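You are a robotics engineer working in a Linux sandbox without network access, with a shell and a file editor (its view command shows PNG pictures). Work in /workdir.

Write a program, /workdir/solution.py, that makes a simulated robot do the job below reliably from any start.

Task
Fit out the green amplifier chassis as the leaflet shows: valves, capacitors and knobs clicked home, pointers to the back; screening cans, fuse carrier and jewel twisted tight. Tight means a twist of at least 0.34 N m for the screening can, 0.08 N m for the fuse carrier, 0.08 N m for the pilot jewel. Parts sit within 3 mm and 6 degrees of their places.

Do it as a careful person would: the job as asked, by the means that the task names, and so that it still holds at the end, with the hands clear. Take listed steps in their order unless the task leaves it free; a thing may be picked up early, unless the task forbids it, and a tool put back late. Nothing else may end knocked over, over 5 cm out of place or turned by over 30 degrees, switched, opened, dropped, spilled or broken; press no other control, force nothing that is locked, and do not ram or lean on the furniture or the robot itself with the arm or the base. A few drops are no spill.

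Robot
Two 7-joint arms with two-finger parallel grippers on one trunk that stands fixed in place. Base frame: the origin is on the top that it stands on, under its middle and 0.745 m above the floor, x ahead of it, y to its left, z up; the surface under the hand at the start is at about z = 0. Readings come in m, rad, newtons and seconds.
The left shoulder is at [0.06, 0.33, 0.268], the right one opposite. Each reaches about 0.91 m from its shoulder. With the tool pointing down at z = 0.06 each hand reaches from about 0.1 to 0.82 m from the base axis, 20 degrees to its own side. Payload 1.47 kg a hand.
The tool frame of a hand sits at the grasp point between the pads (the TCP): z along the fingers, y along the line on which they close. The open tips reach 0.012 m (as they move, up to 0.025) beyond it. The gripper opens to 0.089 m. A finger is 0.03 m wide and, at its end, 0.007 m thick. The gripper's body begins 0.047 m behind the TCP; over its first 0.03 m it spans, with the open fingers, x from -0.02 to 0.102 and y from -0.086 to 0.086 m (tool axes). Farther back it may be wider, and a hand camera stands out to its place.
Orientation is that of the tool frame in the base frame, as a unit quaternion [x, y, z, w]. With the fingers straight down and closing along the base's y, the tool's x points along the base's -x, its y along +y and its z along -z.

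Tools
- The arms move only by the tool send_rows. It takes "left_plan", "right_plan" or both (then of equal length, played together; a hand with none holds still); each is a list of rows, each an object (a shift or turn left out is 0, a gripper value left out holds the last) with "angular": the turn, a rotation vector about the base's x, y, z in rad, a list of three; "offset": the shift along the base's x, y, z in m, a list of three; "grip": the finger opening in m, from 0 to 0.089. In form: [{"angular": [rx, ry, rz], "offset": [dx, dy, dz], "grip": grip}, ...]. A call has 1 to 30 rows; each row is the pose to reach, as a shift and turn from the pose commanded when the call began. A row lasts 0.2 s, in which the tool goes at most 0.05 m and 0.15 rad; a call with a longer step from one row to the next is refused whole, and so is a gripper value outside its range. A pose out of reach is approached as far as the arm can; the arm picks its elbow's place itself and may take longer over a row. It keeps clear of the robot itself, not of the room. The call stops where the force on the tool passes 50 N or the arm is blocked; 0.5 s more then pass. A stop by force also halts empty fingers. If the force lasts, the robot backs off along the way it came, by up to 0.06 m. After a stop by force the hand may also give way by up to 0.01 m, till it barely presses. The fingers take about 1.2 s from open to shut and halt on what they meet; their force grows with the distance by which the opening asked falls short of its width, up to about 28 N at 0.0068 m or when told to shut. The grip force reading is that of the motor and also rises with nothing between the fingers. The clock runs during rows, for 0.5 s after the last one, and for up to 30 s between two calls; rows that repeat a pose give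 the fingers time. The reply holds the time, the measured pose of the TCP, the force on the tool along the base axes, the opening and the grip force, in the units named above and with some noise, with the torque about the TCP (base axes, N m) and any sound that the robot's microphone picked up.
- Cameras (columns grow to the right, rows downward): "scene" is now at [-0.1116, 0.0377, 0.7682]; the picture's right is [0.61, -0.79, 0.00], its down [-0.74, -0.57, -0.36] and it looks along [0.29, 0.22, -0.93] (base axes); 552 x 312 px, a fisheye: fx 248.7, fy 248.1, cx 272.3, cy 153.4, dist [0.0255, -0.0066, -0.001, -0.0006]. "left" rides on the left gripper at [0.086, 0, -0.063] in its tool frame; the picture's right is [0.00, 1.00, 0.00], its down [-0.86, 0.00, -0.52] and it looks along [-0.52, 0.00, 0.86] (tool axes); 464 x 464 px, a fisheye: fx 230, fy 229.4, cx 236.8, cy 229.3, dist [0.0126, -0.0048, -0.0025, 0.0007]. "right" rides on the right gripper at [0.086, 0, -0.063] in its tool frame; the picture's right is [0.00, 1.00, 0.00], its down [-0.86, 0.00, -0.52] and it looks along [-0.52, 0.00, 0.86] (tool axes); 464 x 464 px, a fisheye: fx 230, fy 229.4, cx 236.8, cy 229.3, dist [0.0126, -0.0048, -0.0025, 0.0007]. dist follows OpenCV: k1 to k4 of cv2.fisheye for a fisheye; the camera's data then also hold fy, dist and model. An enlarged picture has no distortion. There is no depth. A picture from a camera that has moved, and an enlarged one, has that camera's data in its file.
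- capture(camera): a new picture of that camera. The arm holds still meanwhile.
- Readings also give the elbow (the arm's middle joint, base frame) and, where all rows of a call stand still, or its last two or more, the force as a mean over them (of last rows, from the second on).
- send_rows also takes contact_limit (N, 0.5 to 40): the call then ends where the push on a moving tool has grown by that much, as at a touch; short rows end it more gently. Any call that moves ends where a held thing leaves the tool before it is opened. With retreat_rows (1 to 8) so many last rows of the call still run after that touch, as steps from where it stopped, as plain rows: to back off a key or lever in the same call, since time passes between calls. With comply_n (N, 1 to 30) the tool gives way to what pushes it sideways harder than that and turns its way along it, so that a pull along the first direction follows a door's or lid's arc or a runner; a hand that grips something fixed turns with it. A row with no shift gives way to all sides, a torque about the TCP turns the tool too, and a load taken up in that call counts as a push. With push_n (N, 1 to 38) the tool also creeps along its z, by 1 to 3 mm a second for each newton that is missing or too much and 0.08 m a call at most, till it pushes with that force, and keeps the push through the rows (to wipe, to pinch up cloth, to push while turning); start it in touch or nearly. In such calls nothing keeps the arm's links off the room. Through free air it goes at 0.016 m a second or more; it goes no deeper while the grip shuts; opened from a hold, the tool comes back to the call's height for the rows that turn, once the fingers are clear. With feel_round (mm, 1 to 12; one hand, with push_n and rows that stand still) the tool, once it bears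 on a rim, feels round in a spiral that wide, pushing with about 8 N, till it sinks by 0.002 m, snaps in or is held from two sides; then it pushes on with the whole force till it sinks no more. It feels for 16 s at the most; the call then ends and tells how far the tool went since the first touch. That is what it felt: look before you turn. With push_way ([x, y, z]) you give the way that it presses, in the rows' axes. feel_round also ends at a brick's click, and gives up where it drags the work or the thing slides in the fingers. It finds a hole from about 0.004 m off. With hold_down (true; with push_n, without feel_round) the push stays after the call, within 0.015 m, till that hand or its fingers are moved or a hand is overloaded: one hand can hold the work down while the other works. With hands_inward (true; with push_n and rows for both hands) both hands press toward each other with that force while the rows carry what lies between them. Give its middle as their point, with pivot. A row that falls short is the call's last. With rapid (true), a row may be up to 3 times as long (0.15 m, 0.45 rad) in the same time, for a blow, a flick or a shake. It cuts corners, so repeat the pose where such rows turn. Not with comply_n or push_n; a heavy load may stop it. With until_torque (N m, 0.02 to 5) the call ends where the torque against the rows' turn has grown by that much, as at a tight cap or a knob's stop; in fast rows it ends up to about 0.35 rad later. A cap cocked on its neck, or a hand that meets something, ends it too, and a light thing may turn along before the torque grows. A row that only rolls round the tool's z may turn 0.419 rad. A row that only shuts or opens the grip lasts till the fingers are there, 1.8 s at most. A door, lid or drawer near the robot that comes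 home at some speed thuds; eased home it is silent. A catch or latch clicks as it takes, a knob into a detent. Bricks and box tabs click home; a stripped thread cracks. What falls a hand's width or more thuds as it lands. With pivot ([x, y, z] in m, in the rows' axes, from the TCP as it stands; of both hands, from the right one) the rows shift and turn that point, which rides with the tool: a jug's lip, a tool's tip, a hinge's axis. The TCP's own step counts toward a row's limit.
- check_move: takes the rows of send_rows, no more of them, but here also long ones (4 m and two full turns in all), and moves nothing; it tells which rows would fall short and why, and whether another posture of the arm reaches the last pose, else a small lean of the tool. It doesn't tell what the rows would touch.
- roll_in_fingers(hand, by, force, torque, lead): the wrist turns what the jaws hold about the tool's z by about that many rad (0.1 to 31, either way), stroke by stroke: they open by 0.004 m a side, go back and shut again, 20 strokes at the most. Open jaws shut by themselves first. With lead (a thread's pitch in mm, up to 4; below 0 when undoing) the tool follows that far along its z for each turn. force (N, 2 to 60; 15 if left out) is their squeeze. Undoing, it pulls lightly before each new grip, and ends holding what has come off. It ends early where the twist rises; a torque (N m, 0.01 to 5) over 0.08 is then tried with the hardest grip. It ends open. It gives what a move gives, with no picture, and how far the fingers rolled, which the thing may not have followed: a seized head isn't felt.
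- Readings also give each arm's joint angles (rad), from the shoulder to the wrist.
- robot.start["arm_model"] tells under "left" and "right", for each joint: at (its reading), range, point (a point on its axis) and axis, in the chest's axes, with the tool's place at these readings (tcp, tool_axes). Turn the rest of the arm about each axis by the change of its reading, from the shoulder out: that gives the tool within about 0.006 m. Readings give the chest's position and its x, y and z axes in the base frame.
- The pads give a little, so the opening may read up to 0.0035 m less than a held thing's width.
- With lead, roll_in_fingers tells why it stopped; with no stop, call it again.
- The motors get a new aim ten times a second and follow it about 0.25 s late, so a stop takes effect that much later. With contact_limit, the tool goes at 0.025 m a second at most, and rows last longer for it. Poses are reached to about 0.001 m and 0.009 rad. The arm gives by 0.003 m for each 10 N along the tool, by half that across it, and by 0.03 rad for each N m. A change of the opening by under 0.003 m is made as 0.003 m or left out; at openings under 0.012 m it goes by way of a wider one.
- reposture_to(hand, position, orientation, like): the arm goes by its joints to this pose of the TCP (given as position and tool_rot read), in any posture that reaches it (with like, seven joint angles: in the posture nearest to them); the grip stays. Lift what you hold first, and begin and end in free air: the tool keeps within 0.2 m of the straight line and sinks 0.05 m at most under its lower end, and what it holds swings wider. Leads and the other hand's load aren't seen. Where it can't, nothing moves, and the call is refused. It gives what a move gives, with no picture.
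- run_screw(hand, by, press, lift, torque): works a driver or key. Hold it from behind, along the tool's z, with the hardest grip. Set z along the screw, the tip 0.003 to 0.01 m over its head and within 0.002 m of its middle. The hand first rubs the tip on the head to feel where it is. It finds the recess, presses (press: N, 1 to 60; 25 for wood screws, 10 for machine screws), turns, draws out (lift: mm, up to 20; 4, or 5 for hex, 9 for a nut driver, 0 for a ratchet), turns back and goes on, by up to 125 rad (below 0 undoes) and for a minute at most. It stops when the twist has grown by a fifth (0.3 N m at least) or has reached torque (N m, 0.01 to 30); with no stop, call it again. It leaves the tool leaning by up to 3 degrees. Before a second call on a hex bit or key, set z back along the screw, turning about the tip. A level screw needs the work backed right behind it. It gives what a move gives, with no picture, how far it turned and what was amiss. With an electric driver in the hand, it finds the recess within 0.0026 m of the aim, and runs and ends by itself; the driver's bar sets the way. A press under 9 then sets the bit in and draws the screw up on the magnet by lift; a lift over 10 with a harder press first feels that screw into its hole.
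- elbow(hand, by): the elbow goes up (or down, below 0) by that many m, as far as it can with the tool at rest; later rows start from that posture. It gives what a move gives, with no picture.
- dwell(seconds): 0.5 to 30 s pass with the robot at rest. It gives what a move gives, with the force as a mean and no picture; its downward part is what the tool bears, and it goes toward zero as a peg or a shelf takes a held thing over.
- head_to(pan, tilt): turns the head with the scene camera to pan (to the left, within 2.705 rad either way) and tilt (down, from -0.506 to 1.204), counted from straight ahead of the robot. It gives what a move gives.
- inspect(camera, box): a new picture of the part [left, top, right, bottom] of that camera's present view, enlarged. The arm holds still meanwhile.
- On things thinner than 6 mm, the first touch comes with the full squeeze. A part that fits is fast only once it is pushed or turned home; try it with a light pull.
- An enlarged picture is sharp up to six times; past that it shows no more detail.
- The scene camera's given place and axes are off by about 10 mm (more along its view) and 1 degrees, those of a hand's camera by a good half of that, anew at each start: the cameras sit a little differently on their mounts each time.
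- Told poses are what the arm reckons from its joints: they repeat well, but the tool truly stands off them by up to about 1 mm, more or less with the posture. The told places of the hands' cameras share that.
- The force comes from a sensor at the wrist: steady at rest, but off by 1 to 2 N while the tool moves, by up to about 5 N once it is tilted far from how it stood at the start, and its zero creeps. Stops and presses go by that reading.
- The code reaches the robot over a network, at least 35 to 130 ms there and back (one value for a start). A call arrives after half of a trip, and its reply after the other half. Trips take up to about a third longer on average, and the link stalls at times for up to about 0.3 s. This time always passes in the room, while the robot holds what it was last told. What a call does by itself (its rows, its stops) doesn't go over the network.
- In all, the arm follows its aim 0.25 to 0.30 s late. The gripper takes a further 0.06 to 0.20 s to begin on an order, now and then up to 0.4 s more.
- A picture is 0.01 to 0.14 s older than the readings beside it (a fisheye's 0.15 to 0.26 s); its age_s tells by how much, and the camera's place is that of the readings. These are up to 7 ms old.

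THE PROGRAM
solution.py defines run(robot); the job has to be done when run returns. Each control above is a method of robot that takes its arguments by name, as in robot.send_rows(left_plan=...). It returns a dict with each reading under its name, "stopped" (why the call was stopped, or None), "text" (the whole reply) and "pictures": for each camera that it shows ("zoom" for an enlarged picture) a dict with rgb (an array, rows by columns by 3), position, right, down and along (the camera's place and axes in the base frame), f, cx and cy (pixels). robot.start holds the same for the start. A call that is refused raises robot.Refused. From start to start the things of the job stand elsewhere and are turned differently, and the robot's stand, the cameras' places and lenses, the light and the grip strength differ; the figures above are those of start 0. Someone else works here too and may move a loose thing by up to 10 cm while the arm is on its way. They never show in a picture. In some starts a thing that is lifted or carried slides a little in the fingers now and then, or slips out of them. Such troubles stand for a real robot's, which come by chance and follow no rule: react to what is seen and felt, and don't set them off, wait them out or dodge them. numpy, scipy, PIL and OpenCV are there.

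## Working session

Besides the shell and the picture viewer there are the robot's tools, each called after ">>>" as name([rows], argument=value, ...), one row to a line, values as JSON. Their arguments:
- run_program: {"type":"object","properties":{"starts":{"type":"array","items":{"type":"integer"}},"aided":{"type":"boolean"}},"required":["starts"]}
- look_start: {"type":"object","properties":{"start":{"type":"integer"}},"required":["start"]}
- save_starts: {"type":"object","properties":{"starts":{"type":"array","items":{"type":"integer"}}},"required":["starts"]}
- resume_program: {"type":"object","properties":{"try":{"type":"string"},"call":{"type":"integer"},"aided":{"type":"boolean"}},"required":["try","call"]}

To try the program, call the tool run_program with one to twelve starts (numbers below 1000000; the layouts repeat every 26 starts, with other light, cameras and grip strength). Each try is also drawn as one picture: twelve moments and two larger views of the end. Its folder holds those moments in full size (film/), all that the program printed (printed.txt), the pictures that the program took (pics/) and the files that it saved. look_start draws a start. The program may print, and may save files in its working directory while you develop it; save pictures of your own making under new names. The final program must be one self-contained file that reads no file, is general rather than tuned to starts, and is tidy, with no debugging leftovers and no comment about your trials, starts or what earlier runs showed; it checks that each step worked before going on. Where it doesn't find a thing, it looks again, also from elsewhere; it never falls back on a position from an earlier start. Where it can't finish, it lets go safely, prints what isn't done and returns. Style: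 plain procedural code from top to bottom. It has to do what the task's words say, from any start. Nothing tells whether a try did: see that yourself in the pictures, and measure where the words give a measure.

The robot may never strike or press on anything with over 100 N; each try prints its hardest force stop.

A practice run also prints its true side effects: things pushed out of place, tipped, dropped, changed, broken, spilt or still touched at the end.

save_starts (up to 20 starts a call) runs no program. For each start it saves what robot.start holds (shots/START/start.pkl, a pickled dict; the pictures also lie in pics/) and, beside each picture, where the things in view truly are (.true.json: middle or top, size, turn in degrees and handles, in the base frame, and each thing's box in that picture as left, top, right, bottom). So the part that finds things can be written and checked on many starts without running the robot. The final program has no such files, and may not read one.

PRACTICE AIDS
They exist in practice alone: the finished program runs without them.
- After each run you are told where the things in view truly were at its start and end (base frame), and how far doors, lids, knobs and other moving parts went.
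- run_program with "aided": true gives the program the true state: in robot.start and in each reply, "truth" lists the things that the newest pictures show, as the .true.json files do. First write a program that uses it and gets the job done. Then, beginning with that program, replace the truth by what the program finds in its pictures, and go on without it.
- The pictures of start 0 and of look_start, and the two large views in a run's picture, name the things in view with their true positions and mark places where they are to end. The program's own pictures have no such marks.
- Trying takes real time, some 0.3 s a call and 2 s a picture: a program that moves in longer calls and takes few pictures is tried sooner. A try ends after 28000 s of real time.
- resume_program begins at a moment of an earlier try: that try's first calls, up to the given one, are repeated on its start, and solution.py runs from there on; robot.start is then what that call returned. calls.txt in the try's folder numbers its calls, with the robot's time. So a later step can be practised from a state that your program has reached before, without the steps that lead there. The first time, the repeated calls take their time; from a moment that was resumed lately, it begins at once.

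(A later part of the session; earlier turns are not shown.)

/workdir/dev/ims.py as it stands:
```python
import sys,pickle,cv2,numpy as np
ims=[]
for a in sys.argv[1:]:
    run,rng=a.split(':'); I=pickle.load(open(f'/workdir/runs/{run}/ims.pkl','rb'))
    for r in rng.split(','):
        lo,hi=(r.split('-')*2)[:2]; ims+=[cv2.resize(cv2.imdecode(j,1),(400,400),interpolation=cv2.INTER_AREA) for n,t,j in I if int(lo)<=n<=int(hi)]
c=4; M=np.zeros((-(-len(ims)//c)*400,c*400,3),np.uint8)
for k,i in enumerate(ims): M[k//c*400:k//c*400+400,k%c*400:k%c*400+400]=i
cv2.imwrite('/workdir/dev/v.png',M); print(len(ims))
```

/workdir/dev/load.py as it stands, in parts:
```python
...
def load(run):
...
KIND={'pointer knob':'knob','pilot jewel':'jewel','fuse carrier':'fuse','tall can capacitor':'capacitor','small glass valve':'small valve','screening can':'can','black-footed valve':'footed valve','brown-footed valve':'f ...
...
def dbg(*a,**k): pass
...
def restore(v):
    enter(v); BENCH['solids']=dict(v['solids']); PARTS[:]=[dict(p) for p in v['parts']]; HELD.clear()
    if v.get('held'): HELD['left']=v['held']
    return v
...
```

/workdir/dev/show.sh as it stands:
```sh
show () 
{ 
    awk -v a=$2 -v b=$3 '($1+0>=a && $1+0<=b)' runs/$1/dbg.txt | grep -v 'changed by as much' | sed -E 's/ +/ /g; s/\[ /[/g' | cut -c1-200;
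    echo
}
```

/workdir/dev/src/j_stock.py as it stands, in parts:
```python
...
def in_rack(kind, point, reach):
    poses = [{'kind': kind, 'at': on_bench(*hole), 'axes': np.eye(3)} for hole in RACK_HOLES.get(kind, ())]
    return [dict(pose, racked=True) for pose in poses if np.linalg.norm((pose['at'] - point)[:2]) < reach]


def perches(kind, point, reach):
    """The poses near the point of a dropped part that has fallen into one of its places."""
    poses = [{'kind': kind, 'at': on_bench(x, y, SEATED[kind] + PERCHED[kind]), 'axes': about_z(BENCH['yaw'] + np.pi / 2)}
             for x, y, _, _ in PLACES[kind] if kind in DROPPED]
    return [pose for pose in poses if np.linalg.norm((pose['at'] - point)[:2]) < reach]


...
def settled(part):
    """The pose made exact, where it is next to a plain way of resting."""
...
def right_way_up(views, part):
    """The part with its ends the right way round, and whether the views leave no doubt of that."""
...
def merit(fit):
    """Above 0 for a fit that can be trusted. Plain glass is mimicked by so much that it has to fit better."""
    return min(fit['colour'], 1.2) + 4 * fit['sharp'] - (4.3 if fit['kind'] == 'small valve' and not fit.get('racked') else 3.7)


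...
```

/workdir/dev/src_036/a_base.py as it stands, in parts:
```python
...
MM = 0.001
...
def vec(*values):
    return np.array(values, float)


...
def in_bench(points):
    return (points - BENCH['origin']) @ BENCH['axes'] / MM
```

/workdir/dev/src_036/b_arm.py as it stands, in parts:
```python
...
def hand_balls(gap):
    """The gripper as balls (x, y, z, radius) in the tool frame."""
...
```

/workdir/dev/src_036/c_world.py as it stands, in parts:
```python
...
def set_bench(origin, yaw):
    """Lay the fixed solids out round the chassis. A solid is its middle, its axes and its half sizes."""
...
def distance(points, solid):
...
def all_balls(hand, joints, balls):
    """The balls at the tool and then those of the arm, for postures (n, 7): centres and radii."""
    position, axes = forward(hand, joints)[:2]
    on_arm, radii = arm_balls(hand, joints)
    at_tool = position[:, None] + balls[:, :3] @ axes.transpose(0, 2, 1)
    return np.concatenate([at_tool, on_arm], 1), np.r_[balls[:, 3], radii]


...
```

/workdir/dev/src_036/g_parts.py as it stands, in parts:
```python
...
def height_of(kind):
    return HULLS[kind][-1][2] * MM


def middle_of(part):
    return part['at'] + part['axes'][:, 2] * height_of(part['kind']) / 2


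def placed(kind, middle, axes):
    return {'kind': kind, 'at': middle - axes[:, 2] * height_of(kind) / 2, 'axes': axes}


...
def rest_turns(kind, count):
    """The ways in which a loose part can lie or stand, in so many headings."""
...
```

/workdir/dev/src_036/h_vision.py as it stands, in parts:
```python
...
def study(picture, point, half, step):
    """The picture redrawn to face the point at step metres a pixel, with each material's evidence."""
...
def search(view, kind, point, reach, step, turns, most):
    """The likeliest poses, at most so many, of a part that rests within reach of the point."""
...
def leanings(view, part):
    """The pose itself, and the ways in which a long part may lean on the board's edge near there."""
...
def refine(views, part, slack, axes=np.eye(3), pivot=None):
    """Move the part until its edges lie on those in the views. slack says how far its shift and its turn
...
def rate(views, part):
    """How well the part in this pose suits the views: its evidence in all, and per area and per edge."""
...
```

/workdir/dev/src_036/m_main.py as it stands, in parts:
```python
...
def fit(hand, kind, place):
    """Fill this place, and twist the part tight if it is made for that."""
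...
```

```bash
cd /workdir/dev/src; cat h_vision.py; cat ../mock.py | head -60 | cut -c1-200
```

```text
# ---------------------------------------------------------------- seeing the parts

# The looks of a pixel are its brightness, its red and its blue against its green, and its contrast
# with its neighbours, all as logarithms after balancing the picture. Each entry is mean and spread.
GROUNDS = {
    'table': ((4.80, -0.03, -0.04, -3.8), (0.20, 0.020, 0.025, 0.45)),
    'board': ((4.86, 0.19, -0.24, -3.8), (0.20, 0.022, 0.045, 0.50)),
    'rack': ((5.03, 0.23, -0.46, -3.6), (0.22, 0.040, 0.085, 0.55)),
    'label': ((5.05, 0.07, -0.22, -3.2), (0.25, 0.035, 0.050, 1.00)),
    'block': ((5.05, 0.23, -0.40, -3.6), (0.22, 0.040, 0.085, 0.55)),
    'chassis': ((4.30, -0.20, -0.18, -3.5), (0.25, 0.070, 0.070, 0.60)),
}
MATERIALS = {
    'cream': ((5.02, 0.07, -0.19, -2.5), (0.30, 0.040, 0.055, 0.9)),
    'line': ((4.30, 0.07, -0.12, -0.7), (0.40, 0.040, 0.050, 0.5)),
    'black': ((3.62, 0.05, -0.04, -2.2), (0.33, 0.045, 0.045, 1.0)),
    'metal': ((5.02, 0.02, -0.06, -2.6), (0.27, 0.035, 0.040, 0.8)),
    'shaded': ((3.75, 0.24, -0.40, -2.2), (0.33, 0.055, 0.090, 0.9)),
    'disc': ((5.00, 0.10, -0.11, -2.8), (0.30, 0.080, 0.085, 1.0)),
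    'glass': ((4.72, 0.09, -0.15, -1.9), (0.28, 0.085, 0.115, 0.6)),
    'pins': ((4.50, 0.05, -0.12, -1.2), (0.60, 0.060, 0.075, 0.6)),
    'red': ((4.23, 1.25, -0.11, -1.9), (0.25, 0.250, 0.080, 1.0)),
    'brown': ((4.20, 0.64, -0.43, -3.0), (0.25, 0.120, 0.120, 0.9)),
    'blue': ((4.35, -0.33, 0.42, -3.2), (0.22, 0.110, 0.100, 0.8)),
}
ANYTHING = ((4.6, 0.05, -0.1, -2.6), (0.7, 0.22, 0.22, 1.2))
TO_LOOKS = np.float32([[1 / 3, 1, 0], [1 / 3, -1, -1], [1 / 3, 0, 1]])


def pierce(eye, rays, solid):
    """How far each ray runs until it enters the solid; infinite where it misses it."""
    middle, axes, half = solid
    start, along = (eye - middle) @ axes, rays @ axes + 1e-12
    ends = (-half[[0, -2, -1]] - start) / along, (half[[0, -2, -1]] - start) / along
    near, far = np.minimum(*ends).max(-1), np.maximum(*ends).min(-1)
    if len(half) == 2:
        a, b = (along[..., :2] ** 2).sum(-1), along[..., :2] @ start[:2]
        root = np.sqrt((b * b - a * (start[:2] @ start[:2] - half[0] ** 2)).clip(0))
        near, far = np.maximum(near, (-b - root) / a), np.minimum(far, (root - b) / a)
    return np.where((near < far) & (near > 0), near, np.inf)


def rays_of(view, pixels):
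    flat = (pixels - vec(view['cx'], view['cy'])) / view['f']
    return unit(np.concatenate([flat, np.ones(flat.shape[:-1] + (1,))], -1) @ view['axes'].T)


def gripper_solids(hand):
    """The fingers and the palm, as far as the hand's own camera sees them."""
    (position, axes), half = pose_of(hand), gap_of(hand) / 2
    tip = fingertip(2 * half)
    boxes = [((0, 0, -0.085), (0.03, 0.09, 0.04))]
    for s in (1, -1):
        boxes += [((0, s * (half + 0.008), tip - 0.025), (0.0155, 0.008, 0.0255)),
                  ((0, s * (half + 0.03), -0.04), (0.018, 0.028, 0.03))]
    return [(position + axes @ middle, axes, vec(*size)) for middle, size in boxes]


def deviation(looks, burnt, mean):
    """How the looks differ from a mean. A burnt-out colour is taken to be as bright as the others suggest,
    and may have lost its contrast."""
    off, some = looks - np.float32(mean), burnt.any(-1)
    colours = off[some, :3] @ np.linalg.inv(TO_LOOKS)
    off[some, :3] = np.where(burnt[some], colours.max(-1, keepdims=True), colours) @ TO_LOOKS
    off[burnt[..., 1], 3] = off[burnt[..., 1], 3].clip(0)
    return off


def fit_of(looks, burnt, model, glare=0):
    """The logarithm of how well the looks suit a model, with room for outliers. With glare, a burnt-out
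    pixel may hardly be brighter than the model."""
    off, spread = deviation(looks, burnt, model[0]), np.float32(model[1])
    fit = -5 * np.log1p(off ** 2 @ spread ** -2 / 6) - np.log(spread).sum()
    return fit + burnt[..., :2] @ np.log(spread[1:3] / 0.1) - glare * burnt[..., 1] * (off[..., 0] - 0.05).clip(0)


def blur(image, sigma):
    return cv2.GaussianBlur(np.float32(image), (0, 0), sigma)


def grounds_in(view, gripper):
    """A coarse map of the view: the distance to the fixed thing in each pixel, and which ground it is."""
    rays = rays_of(view, np.dstack(np.meshgrid(*[(np.arange(100) + 0.5) * len(view['rgb']) / 100 - 0.5] * 2)))
    depth, ground = -view['eye'][2] / rays[..., 2].clip(None, -0.01), np.zeros((100, 100), int)
    others = [solid for part in fitted_parts() for solid in part_solids(part)]
    for name, solid in [*BENCH['solids'].items(), *enumerate(others + gripper)]:
        run = pierce(view['eye'], rays, solid)
        ground[run < depth] = list(GROUNDS).index(name) if name in GROUNDS else -1
        depth = np.minimum(depth, run)
    x, y, _ = in_bench(view['eye'] + depth[..., None] * rays).transpose(2, 0, 1)
    return depth, np.where((y > -370) & (np.abs(x) < 700), ground, -1)


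def balance(looks, burnt, ground, step):
    """The smooth offset by which light and camera shift the looks of the known grounds."""
    coarse, burnt = (cv2.resize(np.float32(image), (100, 100), interpolation=cv2.INTER_AREA) for image in (looks, burnt))
    off = deviation(coarse, burnt > 0.5, np.float32(list(GROUNDS.values()))[ground, 0])
    weight = (ground >= 0) / (1 + np.exp(3 * off[..., 3]))
    if weight.sum() < 20:
        return 0
    local = whole = np.median(off[weight > 0.5 * weight.max()], 0)
    for _ in range(3):
        trust = weight / (1 + (((off - local) / (0.3, 0.03, 0.04, 0.6)) ** 2).sum(-1)) ** 2
        sigma = 0.018 / step / len(looks) * 100
        local = (blur(off * trust[..., None], sigma) + 0.004 * whole) / (blur(trust, sigma)[..., None] + 0.004)
    return cv2.resize(np.float32(local * (1, 1, 1, 0)), looks.shape[:2])


def study(picture, point, half, step):
    """The picture redrawn to face the point at step metres a pixel, with each material's evidence."""
    count, reach = int(half / step), np.linalg.norm(point - picture['eye'])
    view = dict(eye=picture['eye'], axes=frame(point - picture['eye'], picture['axes'][:, 0]), f=reach / step,
                cx=count, cy=count, step=step)
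    source = project(picture, grid(point, view['axes'], count * step, step))
    view['rgb'], size = sample(picture['rgb'], source), (2 * count + 1,) * 2
    inside = ((source > 3) & (source < len(picture['rgb']) - 4)).all(-1)
    depth, ground = grounds_in(view, picture['gripper'])
    ground[cv2.resize(np.float32(inside), (100, 100), interpolation=cv2.INTER_AREA) < 0.99] = -1
    logs = np.log(blur(view['rgb'], 0.8) + 8)
    down, right = np.gradient(blur(logs, 0.0003 / step) * np.float32(MM / step), axis=(0, 1))
    slope = np.sqrt((right ** 2 + down ** 2).mean(-1))
    looks, burnt = np.dstack([logs @ TO_LOOKS, np.log(blur(slope, 0.0007 / step) + 0.01)]), view['rgb'] >= 250
    looks -= balance(looks, burnt, ground, step)
    ground = cv2.resize(ground, size, interpolation=cv2.INTER_NEAREST)
    plain = fit_of(looks, burnt, ANYTHING) - 2.5 * (ground >= 0)
    for k, model in enumerate(GROUNDS.values()):
        near = cv2.dilate(np.uint8(ground == k), np.ones((int(0.008 / step),) * 2)) > 0
        plain[near] = np.maximum(plain[near], fit_of(looks[near], burnt[near], model, 60))
    most = np.where(ground < 0, 0.5, 3) * inside
    evidence = {name: np.float32((fit_of(looks, burnt, model) - plain).clip(-3 * inside, most))
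                for name, model in MATERIALS.items()}
    evidence['foot'] = np.max([evidence[name] for name in ('black', 'shaded', 'brown')], 0)
    evidence['mirror'], evidence[None] = 0.5 * evidence['metal'].clip(0), np.zeros(size, np.float32)
    noise = np.percentile(slope[inside], 25).clip(0.008, 0.04) if inside.any() else 0.04
    edges = np.dstack([(right ** 2 - down ** 2).mean(-1), 2 * (right * down).mean(-1)])
    edges *= (inside / (slope ** 2 + (4 * noise) ** 2))[..., None]
    return dict(view, logs=logs, looks=looks, evidence=evidence, noise=noise, edges=edges, ground=ground,
                depth=cv2.resize(depth, size, interpolation=cv2.INTER_NEAREST) * inside)


def paint(view, part, size, scale=1.0, shift=0.0):
    """An image with the number of the part's piece seen in each pixel, or -1; and the pieces' pixels."""
    pieces = [corners for _, corners in SHAPES[part['kind']]]
    level = (view['eye'] - part['at']) @ part['axes'][:, 2]
    pixels = [np.float32(project(view, part['at'] + corners @ part['axes'].T) * scale + shift) for corners in pieces]
    image = np.full((size, size), -1, np.int8)
    for k in np.argsort([-abs(np.clip(level, c[:, 2].min(), c[:, 2].max()) - level) for c in pieces]):
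        cv2.fillConvexPoly(image, np.int32(np.round(cv2.convexHull(pixels[k]) * 16)), int(k), shift=4)
    return image, pixels


def on_floor(view, kind, ray, axes, floor=None):
    """The part, turned like this, where the ray through its middle lets it rest."""
    height = -corners_of(placed(kind, np.zeros(3), axes))[:, 2].min()
    if floor is None:
        floor = floor_under(view['eye'] + ray * (height + 0.006 - view['eye'][2]) / ray[2])
    return placed(kind, view['eye'] + ray * (height + floor - view['eye'][2]) / ray[2], axes)


def search(view, kind, point, reach, step, turns, most):
    """The likeliest poses, at most so many, of a part that rests within reach of the point."""
    scale, margin = view['step'] / step, int(0.62 * height_of(kind) / step) + int(0.008 / step)
    source = project(view, point) + grid(np.zeros(2), np.eye(2), margin + int(reach / step), 1) / scale
    colours = [view['evidence'][material] for material, _ in SHAPES[kind]]
    colours = np.dstack(colours + [np.max(colours, 0).clip(0)])
    colours, edges = [sample(cv2.blur(image, (round(1 / scale),) * 2), source) for image in (colours, view['edges'])]
    maps = []
    for axes in turns:
        part = on_floor(view, kind, unit(point - view['eye']), axes)
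        pieces = paint(view, part, 2 * margin + 1, scale, margin - project(view, point) * scale)[0]
        down, right = np.gradient(blur(pieces >= 0, 0.8))
        rim = np.dstack([right ** 2 - down ** 2, 2 * right * down]) / (np.hypot(right, down)[..., None] + 1e-3)
        inner = np.float32(pieces[..., None] == np.arange(colours.shape[-1]))
        inner[..., -1] = -1.0 * (blur(pieces >= 0, 0.003 / step) > 0.08) * (pieces < 0)
        maps.append(cv2.matchTemplate(colours, inner, cv2.TM_CCORR) * (step / MM) ** 2
                    + cv2.matchTemplate(edges, rim, cv2.TM_CCORR) * 20 * step / MM)
    maps, found = np.array(maps), []
    while len(found) < most and maps.max() > 0:
        k, v, u = np.unravel_index(maps.argmax(), maps.shape)
        found.append(dict(on_floor(view, kind, rays_of(view, source[v + margin, u + margin]), turns[k]),
                          score=maps.max()))
        sides = [0, 2] if kind == 'knob' else [2]
        alike = ((turns * turns[k]).sum(1)[:, sides] > 0.6).all(1) & (np.abs(turns[:, 2, 2] - turns[k, 2, 2]) < 0.1)
        near = int(0.45 * height_of(kind) / step) + 2
        maps[alike | (reach > 0.05), max(v - near, 0):v + near + 1, max(u - near, 0):u + near + 1] = 0
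    return found


def leanings(view, part):
    """The pose itself, and the ways in which a long part may lean on the board's edge near there."""
    axis, middle, poses = part['axes'][:, 2], middle_of(part), [part]
    low, high = (floor_under(middle + side * 0.6 * height_of(part['kind']) * axis) for side in (-1, 1))
    if abs(axis[2]) < 0.5 and abs(high - low) > 0.005:
        poses += [on_floor(view, part['kind'], unit(middle - view['eye']),
                           turn(np.cross(axis, UP) * lean * np.sign(high - low)) @ part['axes'], min(low, high))
                  for lean in (0.19, 0.32)]
    return poses


def outline(view, part):
    """Points on the part's visible edges, the edges' normals, and the evidence for an edge along these."""
    image, pixels = paint(view, part, len(view['rgb']))
    materials = [material for material, _ in SHAPES[part['kind']]] + [None]
    points, normals, pieces = [], [], []
    for k, (_, corners) in enumerate(SHAPES[part['kind']]):
        loop = cv2.convexHull(pixels[k], returnPoints=False)[:, 0]
        loop = np.r_[loop, loop[0]]
        sides = np.diff(pixels[k][loop], axis=0)
        length = np.r_[0, np.linalg.norm(sides, axis=1).cumsum()]
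        at = np.arange(0.5, length[-1], 0.0012 / view['step'])
        points.append(np.transpose([np.interp(at, length, values) for values in corners[loop].T]))
        normals.append(unit(sides[np.searchsorted(length, at) - 1, ::-1] * (1, -1)))
        pieces += [k] * len(at)
    points, normals = part['at'] + np.vstack(points) @ part['axes'].T, np.vstack(normals)
    on = project(view, points)
    probes = np.int32(np.round([on - 1.6 * normals, on + 1.6 * normals, on])).clip(0, len(image) - 1)
    inner, outer = image[probes[:2, :, 1], probes[:2, :, 0]]
    run = np.linalg.norm(points - view['eye'], axis=1)
    keep = (inner == pieces) & (outer != inner) & (run < view['depth'][probes[2, :, 1], probes[2, :, 0]] + 0.004)
    points, normals, on, inner, outer = points[keep], normals[keep], on[keep], inner[keep], outer[keep]
    if len(points) < 10:
        return None
    lines = on[:, None] + normals[:, None] * ALONG[:, None] * MM / view['step']
    across = normals[:, None, ::-1] * (1, -1) * 0.0004 / view['step']
    logs = sum(sample(view['logs'], lines + k * across) for k in (-2, -1, 0, 1, 2)) / 5
    contrast = np.sqrt((np.gradient(logs, ALONG, axis=1) ** 2).mean(-1)) / view['noise']
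    edge = 0.7 * contrast ** 2 / (contrast ** 2 + 3 ** 2) + 0.15 * np.log1p(contrast / 5)
    evidence = np.array([sample(view['evidence'][material], lines) for material in materials])
    lead = (evidence[inner, np.arange(len(inner))] - evidence[outer, np.arange(len(inner))]).clip(-3, 3)
    region = 0.25 * (lead.cumsum(1) - lead / 2)
    return points, normals, edge, 4 * edge + 0.6 * (region - region.max(1, keepdims=True)).clip(-5)


ALONG = np.arange(-20, 21) * 0.25           # mm across an edge


def refine(views, part, slack, axes=np.eye(3), pivot=None):
    """Move the part until its edges lie on those in the views. slack says how far its shift and its turn
    (along these axes, and about them at its middle or the pivot) may stray from the pose given."""
    both = np.kron(np.eye(2), axes)
    firm, total = both @ np.diag(1 / np.square(slack)) @ both.T, np.zeros(6)
    for window in (2.5, 1.2, 0.6, 0.35):
        slopes, scores, middle = [], [], middle_of(part) if pivot is None else pivot
        for view in views:
            seen = outline(view, part)
            if seen is not None:
                points, normals, _, score = seen
                moved = project(view, points[:, None] + 1e-4 * np.eye(3)) - project(view, points)[:, None]
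                slope = (moved * normals[:, None]).sum(-1) / 1e-4 * view['step'] / MM
                slopes.append(np.c_[slope, np.cross(points - middle, slope)])
                scores.append(score)
        if not slopes:
            break
        slope, chance, change = np.vstack(slopes), np.exp(np.vstack(scores)), np.zeros(6)
        for _ in range(8):
            weight = chance * np.exp(-0.5 * ((ALONG - (slope @ change)[:, None]) / window) ** 2)
            mass = weight.sum(1) + 1e-9
            trust = mass / (mass + 8 * window / 0.25) / (3 * (0.3 + window) ** 2)
            offset = weight @ ALONG / mass
            change = np.linalg.solve(slope.T * trust @ slope + firm, slope.T @ (trust * offset) - firm @ total)
        total += change
        part = shifted(part, change[:3], turn(change[3:]), middle)
    return part


def rate(views, part):
    """How well the part in this pose suits the views: its evidence in all, and per area and per edge."""
    area = colour = length = sharp = 1e-6
    for view in views:
        image, seen = paint(view, part, len(view['rgb']))[0], outline(view, part)
        if seen is not None:
            image[view['depth'] < np.linalg.norm(middle_of(part) - view['eye']) - 0.03] = -1
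            for k, (material, _) in enumerate(SHAPES[part['kind']]):
                colour += view['evidence'][material][image == k].sum() * (view['step'] / MM) ** 2
            area += (image >= 0).sum() * (view['step'] / MM) ** 2
            length += len(seen[2])
            sharp += seen[2][:, np.abs(ALONG) < 0.3].max(1).clip(0, 1).sum()
    return dict(part, score=colour + 25 * (sharp - 0.45 * length), colour=colour / area, sharp=sharp / length)


def ring_in(view, middle, axis, radius):
    """How plainly a circle of this radius shows on a face near this middle, from 0 to 1."""
    step = 0.0003
    face = blur(sample(view['logs'], project(view, grid(middle, frame(axis), 0.018, step))), 1)
    down, right = np.gradient(face * np.float32(MM / step), axis=(0, 1))
    edges = np.dstack([(right ** 2 - down ** 2).mean(-1), 2 * (right * down).mean(-1)])
    edges /= (right ** 2 + down ** 2).mean(-1, keepdims=True) + np.float32(1.5 * view['noise']) ** 2
    x, y = grid(np.zeros(2), np.eye(2), 0.014, step).transpose(2, 0, 1) + 1e-9
    band = (1 - np.abs(np.hypot(x, y) - radius) / 0.0006).clip(0)
    pattern = np.dstack([x * x - y * y, 2 * x * y]) * (band / band.sum() / (x * x + y * y))[..., None]
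    return cv2.matchTemplate(edges, np.float32(pattern), cv2.TM_CCORR).max()


"""kinematic stand-in for the robot: tests planning and travel over the layouts"""
exec(open('/workdir/dev/load.py').read()); exec(open('/workdir/dev/lay.py').read())
v=enter(load('022_start0')[0]); M={}; OUT=[]
class Robot:
    class Refused(Exception): pass
    def reply(s,stopped=None,text=''):
        p,R=forward('left',M['q'])[:2]
        return {'left_joint angles':M['q'],'left_position':p,'left_tool_rot':Rotation.from_matrix(R).as_quat(),'left_finger_gap':M['gap'],'stopped':stopped,'text':text,'left_ft_force':[0,0,0],'left_to
    def dwell(s,seconds): return s.reply()
    def roll_in_fingers(s,**k): M['gap']+=0.008; return s.reply(text='twist')
    def reposture_to(s,hand,position,like,orientation):
        q=follow(hand,np.array(like),np.array(position),Rotation.from_quat(orientation).as_matrix())
        if q is None: OUT.append('ref'); raise s.Refused()
        M['q']=q; M['n']+=1; return s.reply()
    def send_rows(s,left_plan,push_n=None,until_torque=None,**k):
        p,R=forward('left',M['q'])[:2]
        if until_torque: return s.reply('torque')
        if push_n:
            h=HELD['left']; d=carried('left')['at'][2]-(SEATED[h['kind']]+PERCHED[h['kind']]*(h['kind'] in TWISTED))*MM; left_plan=[{'offset':[0,0,-min(d,0.02)]}]
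        for r in left_plan:
            if 'grip' in r: M['gap']=r['grip'] or M['width']
            else:
                q=follow('left',M['q'],p+r.get('offset',0),turn(r.get('angular',[0,0,0]))@R)
                if q is None: OUT.append('short'); break
                M['q']=q
        return s.reply(text='heard: snap' if push_n and d<0.02 and h['kind'] not in TWISTED else '')
_pick=pick
def pick(hand,part,found): M['width']=found['width']; return _pick(hand,part,found)
_gfa=grip_from_above
def grip_from_above(hand,part,*a):
    M['width']=2*max(r for r,_,_ in HULLS[part['kind']])*MM; ok=_gfa(hand,part,*a)
    if not ok: OUT.append('NOTWIST')
    return ok
close_view=lambda *a:None
def examine(hand,part):
    if not look_at(hand,middle_of(part),0.19,UP,[part]): OUT.append('NOLOOK')
    a=part['axes']
    if part.get('moves'):
        if a[2,2]>0.5: part.update(axes=frame(UP,a[:,0]),at=vec(*part['at'][:2],floor_under(part['at'])))
        elif part['kind']=='knob' and abs(a[2,2])<0.5:
            z=unit(a[:,2]*(1,1,0)); x=np.cross(UP,z); x*=np.sign(x@a[:,0]); B=np.c_[x,np.cross(z,x),z]; sg=np.sign(B[2,1])
            B=B@turn([0.3*sg,0,0]) if RANDOM.random()<0.5 else B@turn([0.17*sg,0,0])@about_z(-0.33*sg)
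            n=placed('knob',middle_of(part),B); n['at']=n['at']+UP*(floor_under(n['at'])-corners_of(n)[:,2].min()); part.update(n); assert B[2,2]<0
    part.update(examined=True,sure=True,doubt=part.get('doubt',0)); part.setdefault('brown',False); return True
survey=lambda *a:[]
def dbg(*a):
    t=' '.join(map(str,a)).strip()
    if t.startswith('fit plan'): OUT.append('F%s'%t.split()[-1])
    elif t.startswith('rest plan'): OUT.append('r')
    elif t.startswith('lift aside'): OUT.append('~')
    elif t.startswith('no room for'): OUT.append('<noroom>')
    elif t.startswith(('travel','pick failed','NO PLAN','INSERT','FAILED')): 
        OUT.append('<t%s>'%t.split()[2] if t.startswith('travel') else '<'+' '.join(t.split())[:12]+'>')
        if len(OUT)>150: raise TimeoutError
def dbg_step(kind,place): OUT.append('|'+kind[:2])
WAYS=[]
_fw=find_way
def find_way(hand,start,goal,balls,solids):
    w=_fw(hand,start,goal,balls,solids)
    if w is None and not(WAYS and np.allclose(WAYS[-1][0],start)): WAYS.append((start,goal,balls,solids))
```

```bash
cd /workdir; cat > /tmp/t2.py <<'E'
exec(open('/workdir/dev/load.py').read())
import os
wall=(vec(-0.36,0,0.45),np.eye(3),vec(0.33,0.01,0.45))
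n=0;tot=0
for r in sorted(glob.glob('/workdir/runs/03[0-6]_start*')):
    if not os.path.exists(r+'/log.pkl'): continue
    L=pickle.load(open(r+'/log.pkl','rb')); hits=[]
    for v in L:
        q=v['left'][1]; c,rad=all_balls('left',q[None],hand_balls(0.04)); d=(distance(c[0],wall)-rad).min(); tot+=1
        if d<0.015:
            set_bench(*v['bench'])
            hits.append((v['n'],v['tag'][0],v.get('part',{}).get('kind','')[:4],tuple(in_bench(middle_of(v['part'])).round().astype(int)[:2].tolist()) if 'part' in v else '',round(d*1000)))
    hits=[h for k,h in enumerate(hits) if h[1]!='t' or k==0 or hits[k-1][1]!='t']
    if hits: print(r[-12:],hits[:6])
print(tot)
E
OMP_NUM_THREADS=1 python3 /tmp/t2.py | cut -c1-260
```

```text
/030_start49 [(362, 'c', 'fuse', (282, -197), 12)]
/031_start49 [(376, 'c', 'fuse', (281, -197), 12)]
/032_start29 [(442, 'c', 'capa', (459, 10), -64)]
/032_start49 [(363, 'c', 'fuse', (281, -197), 12)]
/032_start57 [(361, 'c', 'knob', (549, -270), -24)]
/032_start75 [(513, 'c', 'fuse', (281, -197), 13)]
/033_start59 [(770, 'c', 'can', (494, -62), -48)]
/034_start16 [(3425, 'c', 'can', (750, -62), -42), (3442, 'c', 'can', (773, -59), -71), (4203, 'c', 'can', (744, -159), -67), (4234, 'c', 'can', (764, -168), -60), (4280, 'c', 'can', (739, -227), -47), (4341, 'c', 'can', (697, -138), -46)]
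/036_start29 [(455, 'c', 'capa', (460, 10), -64), (474, 'c', 'capa', (461, 10), -52), (495, 'c', 'capa', (460, 10), -64), (544, 'c', 'capa', (722, -205), -56)]
/036_start59 [(156, 'c', 'can', (486, -62), -54), (506, 'c', 'can', (772, -186), -77), (513, 'c', 'can', (789, -197), -59), (1311, 'c', 'can', (771, 65), -66), (1332, 'c', 'can', (771, -185), -63)]
12495
```

```bash
cd /workdir; . dev/show.sh; show 036_start59 140 160 | cut -c1-200; show 036_start59 345 366 | cut -c1-200 | head -20; show 036_start59 1353 1420 | cut -c1-200; sed -n 60,100p dev/mock.py | cut -c1-250
```

```text
 142 167.8 examine 2 can [486. -62. 15.] sc 9688 col 1.40 sh 0.57 err [4.9 0.9 0.5] tilt 90/90 vote 2.4
 150 183.2 travel failed 0 5 [2.24 0.11 0.22 1.92 -0.52 1.85 0.59] [2.46 0.27 -0.26 1.79 -0.39 1.68 0.54]
 156 189.6 examine 3 can [489. -64. 12.] sc 13187 col 1.29 sh 0.69 err [1. 0.1 -2.2] tilt 94/90 vote 0.5
 156 189.6 credit 0.27 SUSPECT

 347 404.7 examine 0 can [-176. 198. 15.] sc 1532 col 0.30 sh 0.85 err [118.1 53. -2.4] tilt 90/85 vote 0.0
 351 410.7 examine 1 can [-176. 197. 10.] sc 2907 col 0.41 sh 0.74 err [117.3 53.3 -7.1] tilt 94/85 vote 0.0
 355 415.4 examine 2 can [-176. 198. 7.] sc 5083 col 0.45 sh 0.82 err [117.5 52.8 -9.6] tilt 94/85 vote 0.0
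 359 423.9 examine 3 can [-176. 198. 7.] sc 6104 col 0.44 sh 0.79 err [117.5 53. -10.1] tilt 94/85 vote 0.0
 359 423.9 credit 0.04 SUSPECT
 362 429.0 examine 0 can [-260. 396. 15.] sc 2336 col 0.84 sh 0.67 err [317.6 -27.9 -2.4] tilt 90/85 vote 0.0
 365 432.7 examine 1 can [-261. 399. 11.] sc 4626 col 0.84 sh 0.68 err [319.5 -29.1 -5.9] tilt 90/85 vote 0.0
 365 432.7 not there: can [-279. 394. 15.]

1353 2031.5 examine 1 can [791. -197. 18.] sc -214 col 0.49 sh 0.19 err [-306.1 -119.4 3.6] tilt 86/90 vote 0.0
1353 2031.5 not there: can [771. -185. 15.]
1358 2040.2 examine 0 can [-504. -397. 15.] sc 863 col 0.48 sh 0.41 err [108.9 658.3 -84.4] tilt 90/0 vote 0.0
1361 2044.5 examine 1 can [-508. -378. 15.] sc 906 col 0.47 sh 0.40 err [125.2 648.4 -84.4] tilt 90/0 vote 0.0
1361 2044.5 not there: can [-491. -386. 15.]
1361 2044.5 not there: can [4. 217. 15.]
1365 2050.4 examine 0 can [-559. -397. 15.] sc 880 col 0.46 sh 0.41 err [147.5 697.5 -84.4] tilt 90/0 vote 0.0
1369 2056.0 examine 1 can [-547. -379. 17.] sc 927 col 0.48 sh 0.38 err [152.2 676.3 -81.6] tilt 91/0 vote 0.0
1369 2056.0 not there: can [-547. -386. 15.]
1369 2056.0 rest plan can [489. -64. 12.] cost 1.8 -> [460. 30. 35.] [-0. 0. 1.]
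1375 2069.2 before can [489. -67. 12.] sc 3170 col 1.13 sh 0.73 err [-0.9 1.9 -2.1] tilt 94/90 shift [-2. 1.8 0. ]
1377 2074.9 gripped 29.2 of 29.1 [-0.3, -0.5, 1.1] off [-1.01 -0.9 0.13]
1377 2074.9 lift aside [-2. 6. 0.] room -6.6 gain 5.9
1384 2086.4 put down [-0.23 0.49 0.15] [-1.2, 0.2, 0.8]
1391 2093.7 examine 0 can [460. 30. 35.] sc 1887 col 0.60 sh 1.00 err [-0.2 -0.9 -0.3] tilt 0/0 vote 3.7
1394 2097.8 examine 1 can [460. 29. 35.] sc 6001 col 1.26 sh 0.78 err [-0.6 0.2 -0.3] tilt 0/0 vote 6.7
1394 2097.8 credit 0.62 
1394 2097.8 fit plan [460. 29. 35.] cost -0.4 lean 0
1399 2104.9 before can [461. 29. 35.] sc 3694 col 0.96 sh 0.93 err [-0.9 -0.9 -0.2] tilt 0/0 shift [-0.3 -1.1 0. ]
1401 2110.5 gripped 28.0 of 29.2 [-0.6, -1.2, 0.9] off [0.17 0.4 0.1 ]
1407 2117.4 in hand can SLID was 0.62 slid 0.88 [1.1 0. 0.5] r0 swung 0.88 [0.8 -0. 0.6] r0 err [0. -0.1 0.1] tilt 0/0
1409 2121.2 press 6 at [130.9 -7.9 113.5] [-0.6, -0.8, 0.6] 
1410 2123.4 press 6 at [130.9 -8. 96.9] [-0.6, -0.8, 0.8] 
1411 2125.7 press 6 at [130.8 -8.2 79.5] [-0.7, -0.8, 0.4] 
1412 2127.9 press 6 at [131.7 -8.4 68.4] [0.7, -3.0, 0.7] 
1413 2130.1 press 6 at [131.7 -8.6 67.1] [-0.3, -0.8, 6.2] 
1418 2140.0 gripped for the twist 29.2 of 29.6 [-1.3, -0.8, 0.8] [0.33 -0.32 0.18 2.62 0.07 0.84 -1.11]
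1420 2143.4 twist 0 load -0.01 turned -1.75 tq 0.20 [131.1 -8.1 142.9] -61.0

    if w is None and not(WAYS and np.allclose(WAYS[-1][0],start)): WAYS.append((start,goal,balls,solids))
    return w
def scatter(rng):
    """the other worker: shift parts by up to 10 cm onto level ground"""
    for p in PARTS:
        if p['kind']=='small valve' or p['axes'][2,2]>0.9 and p['kind']=='footed valve' or rng.random()>0.35: continue
        for _ in range(30):
            a=rng.uniform(0,6.3); m=middle_of(p)+rng.uniform(0.03,0.1)*vec(np.cos(a),np.sin(a),0)
            ax=p['axes'] if p['kind']=='knob' or abs(p['axes'][2,2])>0.9 else frame(p['axes'][:,2]*(1,1,0))
            n=placed(p['kind'],m,about_z(rng.uniform(-0.5,0.5))@ax); F={floor_under(c) for c in corners_of(n)}
            if len(F)>1 or max(F)>0.02: continue
            n['at']=n['at']+UP*(max(F)-corners_of(n)[:,2].min()); b=part_balls(n)
            if min(distance(b[:,:3],s).min() for s in obstacles('left',[p,'board','label']))>0.008: p.update(n); break
def play(s,flip,seed=None):
    PARTS[:]=layout(s,flip); HELD.clear(); OUT.clear(); t0=time.time(); hand='left'
    M.update(q=vec(-0.9,-0.5,0.5,2.08,0.28,1.55,2.7),gap=0.088,n=0); NOW['robot']=Robot(); NOW.update(NOW['robot'].reply()); NOW['right_joint angles']=PARKED['right']
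    if seed is not None: scatter(np.random.default_rng(seed))
    for p in PARTS: p.update(examined=True,sure=True,doubt=0,racked='valve' in p['kind'] and p['axes'][2,2]>0.99); p.setdefault('brown',False)
    for kind in ORDER:
        for place in PLACES[kind]:
            dbg_step(kind,place)
            if [p for p in loose(kind) if p['brown']==(place==BROWN_SOCKET)] and not (fit(hand,kind,place) or (part_in(kind,place) or {}).get('done')): OUT.append('!!FAILED %s'%[(in_bench(middle_of(p)).round(),p['axes'][:,2].round(1)) for p in loose(
    print(s,flip,seed,'%.0fs'%(time.time()-t0),M['n'],''.join(OUT),flush=True)
if __name__=='__main__':
    for a in sys.argv[1:]:
        try: play(*map(int,a.split(',')))
        except TimeoutError: print(a,'STUCK',''.join(OUT)[:300],flush=True)
        pickle.dump(WAYS,open('/workdir/dev/ways_%s.pkl'%sys.argv[1],'wb'))
```

```bash
cd /workdir; . dev/show.sh; grep -n "can \[4[89]" runs/*_start{7,33,59}/dbg.txt | cut -c1-170 | tail -30; python3 dev/ims.py 036_start59:125-157,1375
```

```text
runs/023_start7/dbg.txt:71: 293  368.5   not there: can [491. -64.  15.]
runs/024_start7/dbg.txt:105: 438  558.6   examine 0 can [484. -62.  14.] sc 2157 col 0.54 sh 0.72 err [6.9 2.3 0.3] tilt 86/90 vote 0.0
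runs/024_start7/dbg.txt:106: 442  568.0   examine 1 can [490. -64.  12.] sc 5498 col 0.60 sh 0.84 err [ 1.2 -1.  -1.6] tilt 85/90 vote 0.8
runs/024_start7/dbg.txt:107: 446  575.6   examine 2 can [490. -64.  15.] sc 9864 col 0.62 sh 0.94 err [ 0.7 -0.4  0.6] tilt 90/90 vote 5.2
runs/024_start7/dbg.txt:260: 807 1307.7   before can [490. -64.  15.] sc 3109 col 0.56 sh 0.95 err [ 0.7 -0.9  0.6] tilt 90/90 shift [ 0.  -0.5  0. ]
runs/030_start33/dbg.txt:12: 135  147.8   examine 0 can [490. -66.  16.] sc 4211 col 1.29 sh 0.95 err [0.3 0.2 1.8] tilt 85/90 vote 0.0
runs/030_start33/dbg.txt:13: 138  151.3   examine 1 can [489. -65.   8.] sc 7290 col 1.28 sh 0.77 err [ 0.8 -0.  -5.9] tilt 90/90 vote 0.0
runs/030_start33/dbg.txt:14: 141  155.6   examine 2 can [490. -65.  15.] sc 13219 col 1.21 sh 0.94 err [ 0.5 -0.2  0.6] tilt 90/90 vote 3.0
runs/030_start33/dbg.txt:189: 575  983.3   before can [490. -65.  15.] sc 4173 col 1.16 sh 0.94 err [ 0.5 -0.4  0.6] tilt 90/90 shift [ 0.  -0.2  0. ]
runs/033_start59/dbg.txt:12: 134  158.8   examine 0 can [484. -61.  11.] sc 4210 col 1.93 sh 0.60 err [ 7.3  0.9 -2.7] tilt 92/90 vote 0.0
runs/033_start59/dbg.txt:13: 138  164.9   examine 1 can [490. -64.  14.] sc 8534 col 1.44 sh 0.89 err [ 0.4 -0.8  0.5] tilt 90/90 vote 1.7
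runs/033_start59/dbg.txt:194: 581 1022.5   before can [490. -64.  14.] sc 4245 col 1.22 sh 0.94 err [ 0.4 -0.9  0.5] tilt 90/90 shift [ 0.  -0.1 -0. ]
runs/033_start59/dbg.txt:249: 676 1187.1   examine 0 can [492. -65.  18.] sc 4026 col 1.32 sh 0.95 err [-0.4  0.5  4.1] tilt 91/90 vote 0.0
runs/033_start59/dbg.txt:250: 679 1191.2   examine 1 can [492. -65.  15.] sc 7460 col 1.12 sh 0.87 err [-0.2 -0.1  0.6] tilt 90/90 vote 0.0
runs/033_start59/dbg.txt:251: 682 1195.8   examine 2 can [492. -65.  15.] sc 12817 col 1.28 sh 0.88 err [-0.4 -0.   0.6] tilt 90/90 vote 3.1
runs/033_start59/dbg.txt:253: 687 1204.2   before can [493. -64.  15.] sc 4139 col 1.17 sh 0.94 err [-0.1 -0.9  0.5] tilt 90/90 shift [ 0.3 -0.9 -0.1]
runs/033_start59/dbg.txt:278: 751 1294.2   examine 0 can [491. -59.  15.] sc 4125 col 1.87 sh 0.61 err [6.2 1.9 1.2] tilt 94/90 vote 0.0
runs/033_start59/dbg.txt:279: 754 1297.9   examine 1 can [492. -60.  14.] sc 7306 col 1.44 sh 0.64 err [5.4 1.8 0.5] tilt 90/90 vote 0.0
runs/033_start59/dbg.txt:280: 757 1301.9   examine 2 can [494. -62.  15.] sc 11170 col 1.36 sh 0.69 err [2.4 1.3 0.6] tilt 90/90 vote 1.6
runs/033_start59/dbg.txt:283: 770 1325.8   examine 3 can [497. -63.  15.] sc 15580 col 1.17 sh 0.90 err [-0.2  0.4  0.6] tilt 90/90 vote 3.0
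runs/033_start59/dbg.txt:284: 770 1325.8   rest plan can [497. -63.  15.] cost 0.8 -> [460.  10.  35.] [-0.  0.  1.]
runs/033_start59/dbg.txt:296: 771 1330.9   rest plan can [497. -63.  15.] cost 2.6 -> [340.  70.  27.] [-0.9 -0.4  0. ]
runs/033_start59/dbg.txt:304: 771 1330.9   rest plan can [497. -63.  15.] cost 3.7 -> [340.  70.  27.] [-0.9 -0.4  0. ]
runs/033_start59/dbg.txt:307: 778 1375.0   before can [497. -62.  15.] sc 4471 col 1.28 sh 0.91 err [-0.1 -0.2  0.6] tilt 90/90 shift [ 0.1 -0.7 -0. ]
runs/036_start59/dbg.txt:12: 134  154.3   examine 0 can [484. -61.  13.] sc 4092 col 1.88 sh 0.58 err [ 7.   1.5 -0.8] tilt 86/90 vote 0.0
runs/036_start59/dbg.txt:13: 138  160.5   examine 1 can [483. -64.  15.] sc 6660 col 1.47 sh 0.58 err [5.7 4.5 0.5] tilt 90/90 vote 1.2
runs/036_start59/dbg.txt:14: 142  167.8   examine 2 can [486. -62.  15.] sc 9688 col 1.40 sh 0.57 err [4.9 0.9 0.5] tilt 90/90 vote 2.4
runs/036_start59/dbg.txt:16: 156  189.6   examine 3 can [489. -64.  12.] sc 13187 col 1.29 sh 0.69 err [ 1.   0.1 -2.2] tilt 94/90 vote 0.5
runs/036_start59/dbg.txt:392:1369 2056.0   rest plan can [489. -64.  12.] cost 1.8 -> [460.  30.  35.] [-0.  0.  1.]
runs/036_start59/dbg.txt:393:1375 2069.2   before can [489. -67.  12.] sc 3170 col 1.13 sh 0.73 err [-0.9  1.9 -2.1] tilt 94/90 shift [-2.   1.8  0. ]
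8
```

View /workdir/dev/v.png

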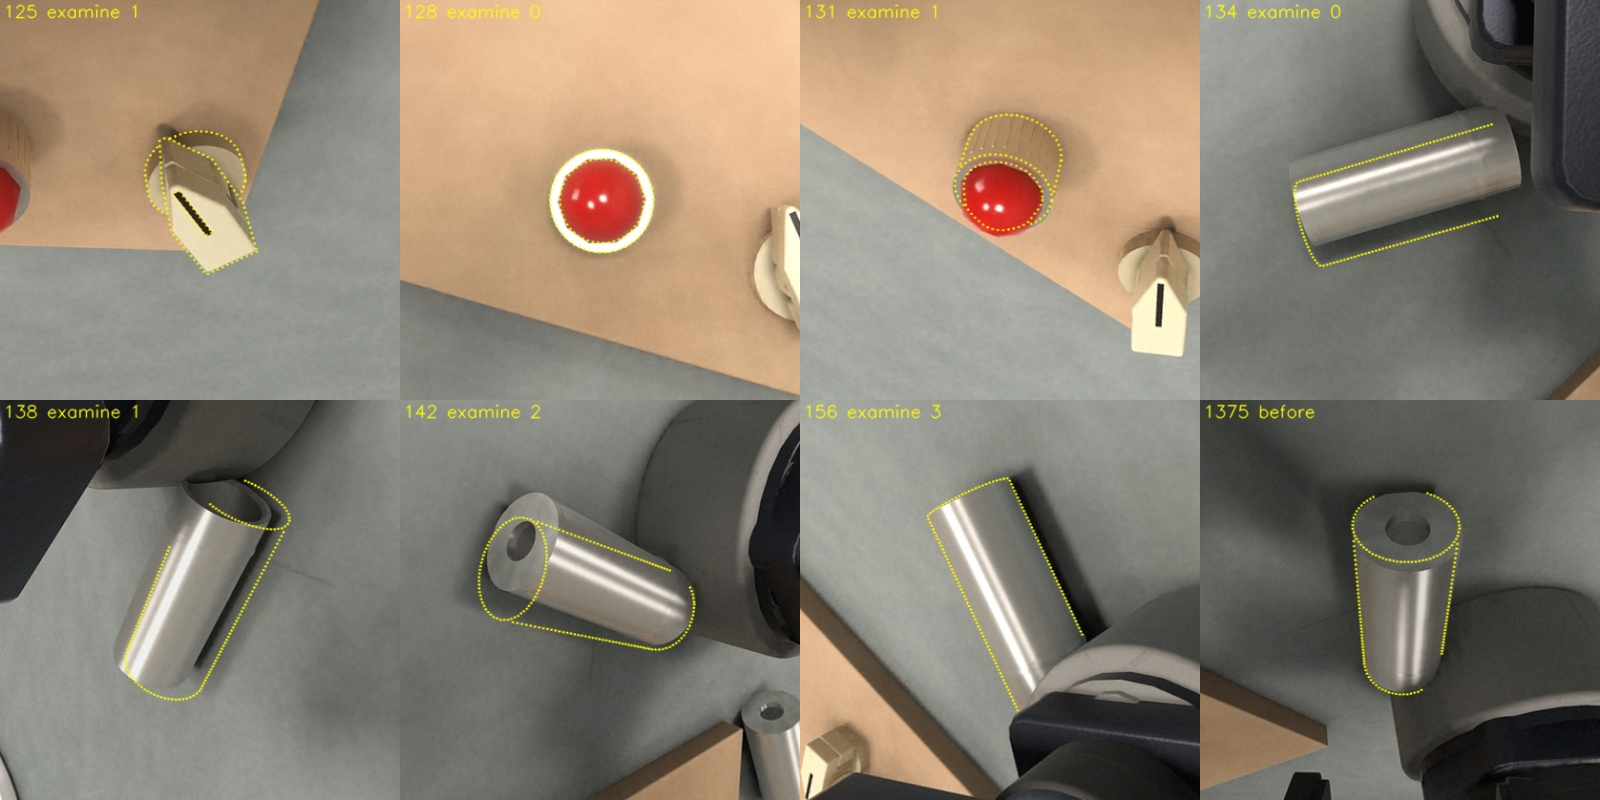

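```bash
cd /workdir; cat > dev/t50.py <<'E'
exec(open('/workdir/dev/load.py').read())
import re,os
old=best_fit
def new(views, part):
    kind, middle = part['kind'], middle_of(part)
    poses = [leaning for view in views[:1] + views[1:][-1:] for pose in search(view, kind, middle, 0.016, 0.001, rest_turns(kind, 72), 6 if view is views[0] else 3)
             for leaning in leanings(view, pose)]
    fits = [rate(views, settled(refine(views, pose, (0.01, 0.01, 0.004, 0.2, 0.2, 0.3))))
            for pose in poses + [placed(kind, middle, part['axes'])] + perches(kind, middle, 0.03)]
    fits += [rate(views, refine(views, pose, (3e-4, 3e-4, 1e-4, 1e-3, 1e-3, 1e-3))) for pose in in_rack(kind, middle, 0.03)]
    return max(fits, key=lambda fit: fit['score'] * (1.2 if fit.get('racked') else 1))
def err(p,T):
    T=[t for t in T or [] if KIND.get(t['name'])==p['kind']]
    m=middle_of(p)+(p['axes'][:,0]*0.0023 if p['kind']=='knob' else 0)
    return min([np.linalg.norm(m-t['centre'])/MM for t in T],default=999)
for run in sys.argv[1:]:
    L=load(run); by={v['n']:v for v in L if v['tag']=='close'}; seqs=[]
    for line in open('/workdir/runs/%s/dbg.txt'%run):
        m=re.match(r'\s*(\d+)\s+\S+\s+examine (\d) (.*?) \[.*col (\S+) sh (\S+) (err \[(.*?)\])?',line)
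        if m:
            if not seqs or int(m[2])<=seqs[-1][-1][1]: seqs.append([])
            e=np.linalg.norm([float(x) for x in m[7].split()]) if m[7] else 999
            seqs[-1].append((int(m[1]),int(m[2]),float(m[4]),float(m[5]),e))
    for s in seqs:
        if len(s)<2 or (s[1][4]<2.5 and s[1][3]>0.85) : continue
        if s[1][4]>25 and min(s[1][2],1.2)+4*s[1][3]<3.0: continue
        out=[]
        for f in (old,new):
            views=[]; fit=by[s[0][0]]['part']; o=[]; credit=-9
            for n,*_ in s:
                v=restore(by[n]); half=0.065 if height_of(fit['kind'])>0.05 else 0.045
                views.append(study(v,middle_of(v['part']),half,half/210)); fit=right_way_up(views,f(views,fit)); credit=max(credit,merit(fit)-0.4*(len(views)==1))
                o.append('%.1f/%.2f'%(err(fit,v['truth']),merit(fit)))
            out.append(' '.join(o[1:]))
        if out[0]!=out[1]: print(run[:3]+'_'+run[9:],s[0][0],fit['kind'][:5],'OLD',out[0],'| NEW',out[1],flush=True)
E
R=$(ls runs | grep -E '^03[036]_start'); A=$(echo "$R" | awk 'NR%2'); B=$(echo "$R" | awk 'NR%2==0'); (OMP_NUM_THREADS=1 timeout 550 python3 dev/t50.py $A > /tmp/a.txt 2>&1 &  OMP_NUM_THREADS=1 timeout 550 python3 dev/t50.py $B > /tmp/b.txt 2>&1; wait); cat /tmp/a.txt /tmp/b.txt | cut -c1-140 | head -90
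```

```text
030_28 109 jewel OLD 999.0/1.14 | NEW 999.0/1.16
030_33 135 can OLD 6.0/0.57 0.8/1.27 | NEW 5.9/0.64 0.8/1.28
030_46 104 can OLD 0.7/0.89 | NEW 0.6/0.89
030_46 140 can OLD 0.5/0.89 | NEW 0.5/0.90
033_60 124 can OLD 0.8/0.25 0.6/0.53 0.4/0.16 | NEW 0.9/0.25 0.6/0.54 0.4/0.16
036_37 245 knob OLD 125.2/-0.06 125.7/0.13 | NEW 125.1/0.25 125.2/0.11
036_44 634 can OLD 3.0/0.66 | NEW 2.9/0.67
030_29 724 can OLD 328.9/1.08 329.0/1.21 329.1/1.06 | NEW 328.9/1.09 329.0/1.21 329.1/1.07
030_29 783 can OLD 256.0/1.34 256.4/1.23 256.6/1.20 | NEW 256.0/1.34 256.4/1.24 256.5/1.19
030_29 1131 can OLD 251.0/1.30 251.1/1.22 251.4/1.17 | NEW 251.0/1.30 251.2/1.23 251.3/1.16
030_29 1251 can OLD 247.4/1.29 247.7/1.20 248.0/1.15 | NEW 247.4/1.29 247.7/1.20 247.9/1.16
030_29 1319 can OLD 247.7/1.26 248.1/1.18 248.3/1.14 | NEW 247.8/1.27 248.0/1.18 248.3/1.14
030_29 1442 can OLD 247.6/1.17 247.3/1.17 247.5/1.15 | NEW 247.4/1.20 247.1/1.19 247.6/1.14
030_29 1510 can OLD 248.0/1.18 247.4/1.18 247.6/1.15 | NEW 247.8/1.19 247.4/1.17 247.7/1.15
030_29 1559 can OLD 248.3/1.24 248.3/1.21 248.5/1.18 | NEW 248.6/1.15 248.3/1.23 248.5/1.18
030_29 1616 can OLD 249.3/1.18 249.2/1.15 249.3/1.18 | NEW 249.3/1.18 249.2/1.17 249.3/1.18
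030_29 1736 can OLD 249.3/1.15 249.3/1.19 249.4/1.18 | NEW 249.3/1.15 249.3/1.17 249.4/1.17
030_29 1788 can OLD 247.6/1.22 248.1/1.17 248.1/1.12 | NEW 247.7/1.22 248.0/1.20 248.1/1.12
030_31 760 foote OLD 11.5/0.09 0.3/1.01 | NEW 0.4/1.11 0.3/1.01
030_47 116 jewel OLD 999.0/1.13 | NEW 999.0/1.14
030_47 140 can OLD 1.2/0.81 | NEW 1.2/0.92
033_59 128 jewel OLD 999.0/1.08 | NEW 999.0/1.09
033_59 751 can OLD 5.7/0.06 2.8/0.24 0.8/1.06 | NEW 5.8/0.10 0.8/1.21 0.7/1.06
036_36 105 can OLD 0.7/0.90 | NEW 0.6/0.90
036_42 104 can OLD 2.2/0.49 1.6/0.65 | NEW 2.2/0.49 0.8/1.15
036_47 140 can OLD 1.4/0.87 1.0/0.95 0.7/1.00 | NEW 1.4/0.88 1.0/0.94 0.8/1.01
036_52 452 capac OLD 1.1/0.91 | NEW 1.2/0.91
036_52 639 can OLD 1.3/0.56 1.2/0.54 1.3/0.45 | NEW 1.2/0.63 1.2/0.54 1.3/0.53
036_59 128 jewel OLD 999.0/1.22 | NEW 999.0/1.21
036_59 134 can OLD 7.3/-0.20 5.0/-0.22 2.4/0.27 | NEW 3.2/0.84 0.7/1.23 0.7/0.83
036_59 390 can OLD 54.8/-0.44 54.6/-0.34 55.0/-0.45 | NEW 69.6/-0.20 69.5/-0.23 70.3/-0.23
036_59 425 can OLD 380.3/-0.34 381.1/-0.46 | NEW 380.3/-0.34 388.8/-0.35
036_59 1251 can OLD 507.5/-0.41 | NEW 517.1/-0.28
036_59 1257 can OLD 512.7/-0.19 | NEW 512.5/-0.15
036_65 571 can OLD 2.7/0.75 | NEW 2.6/0.76
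```

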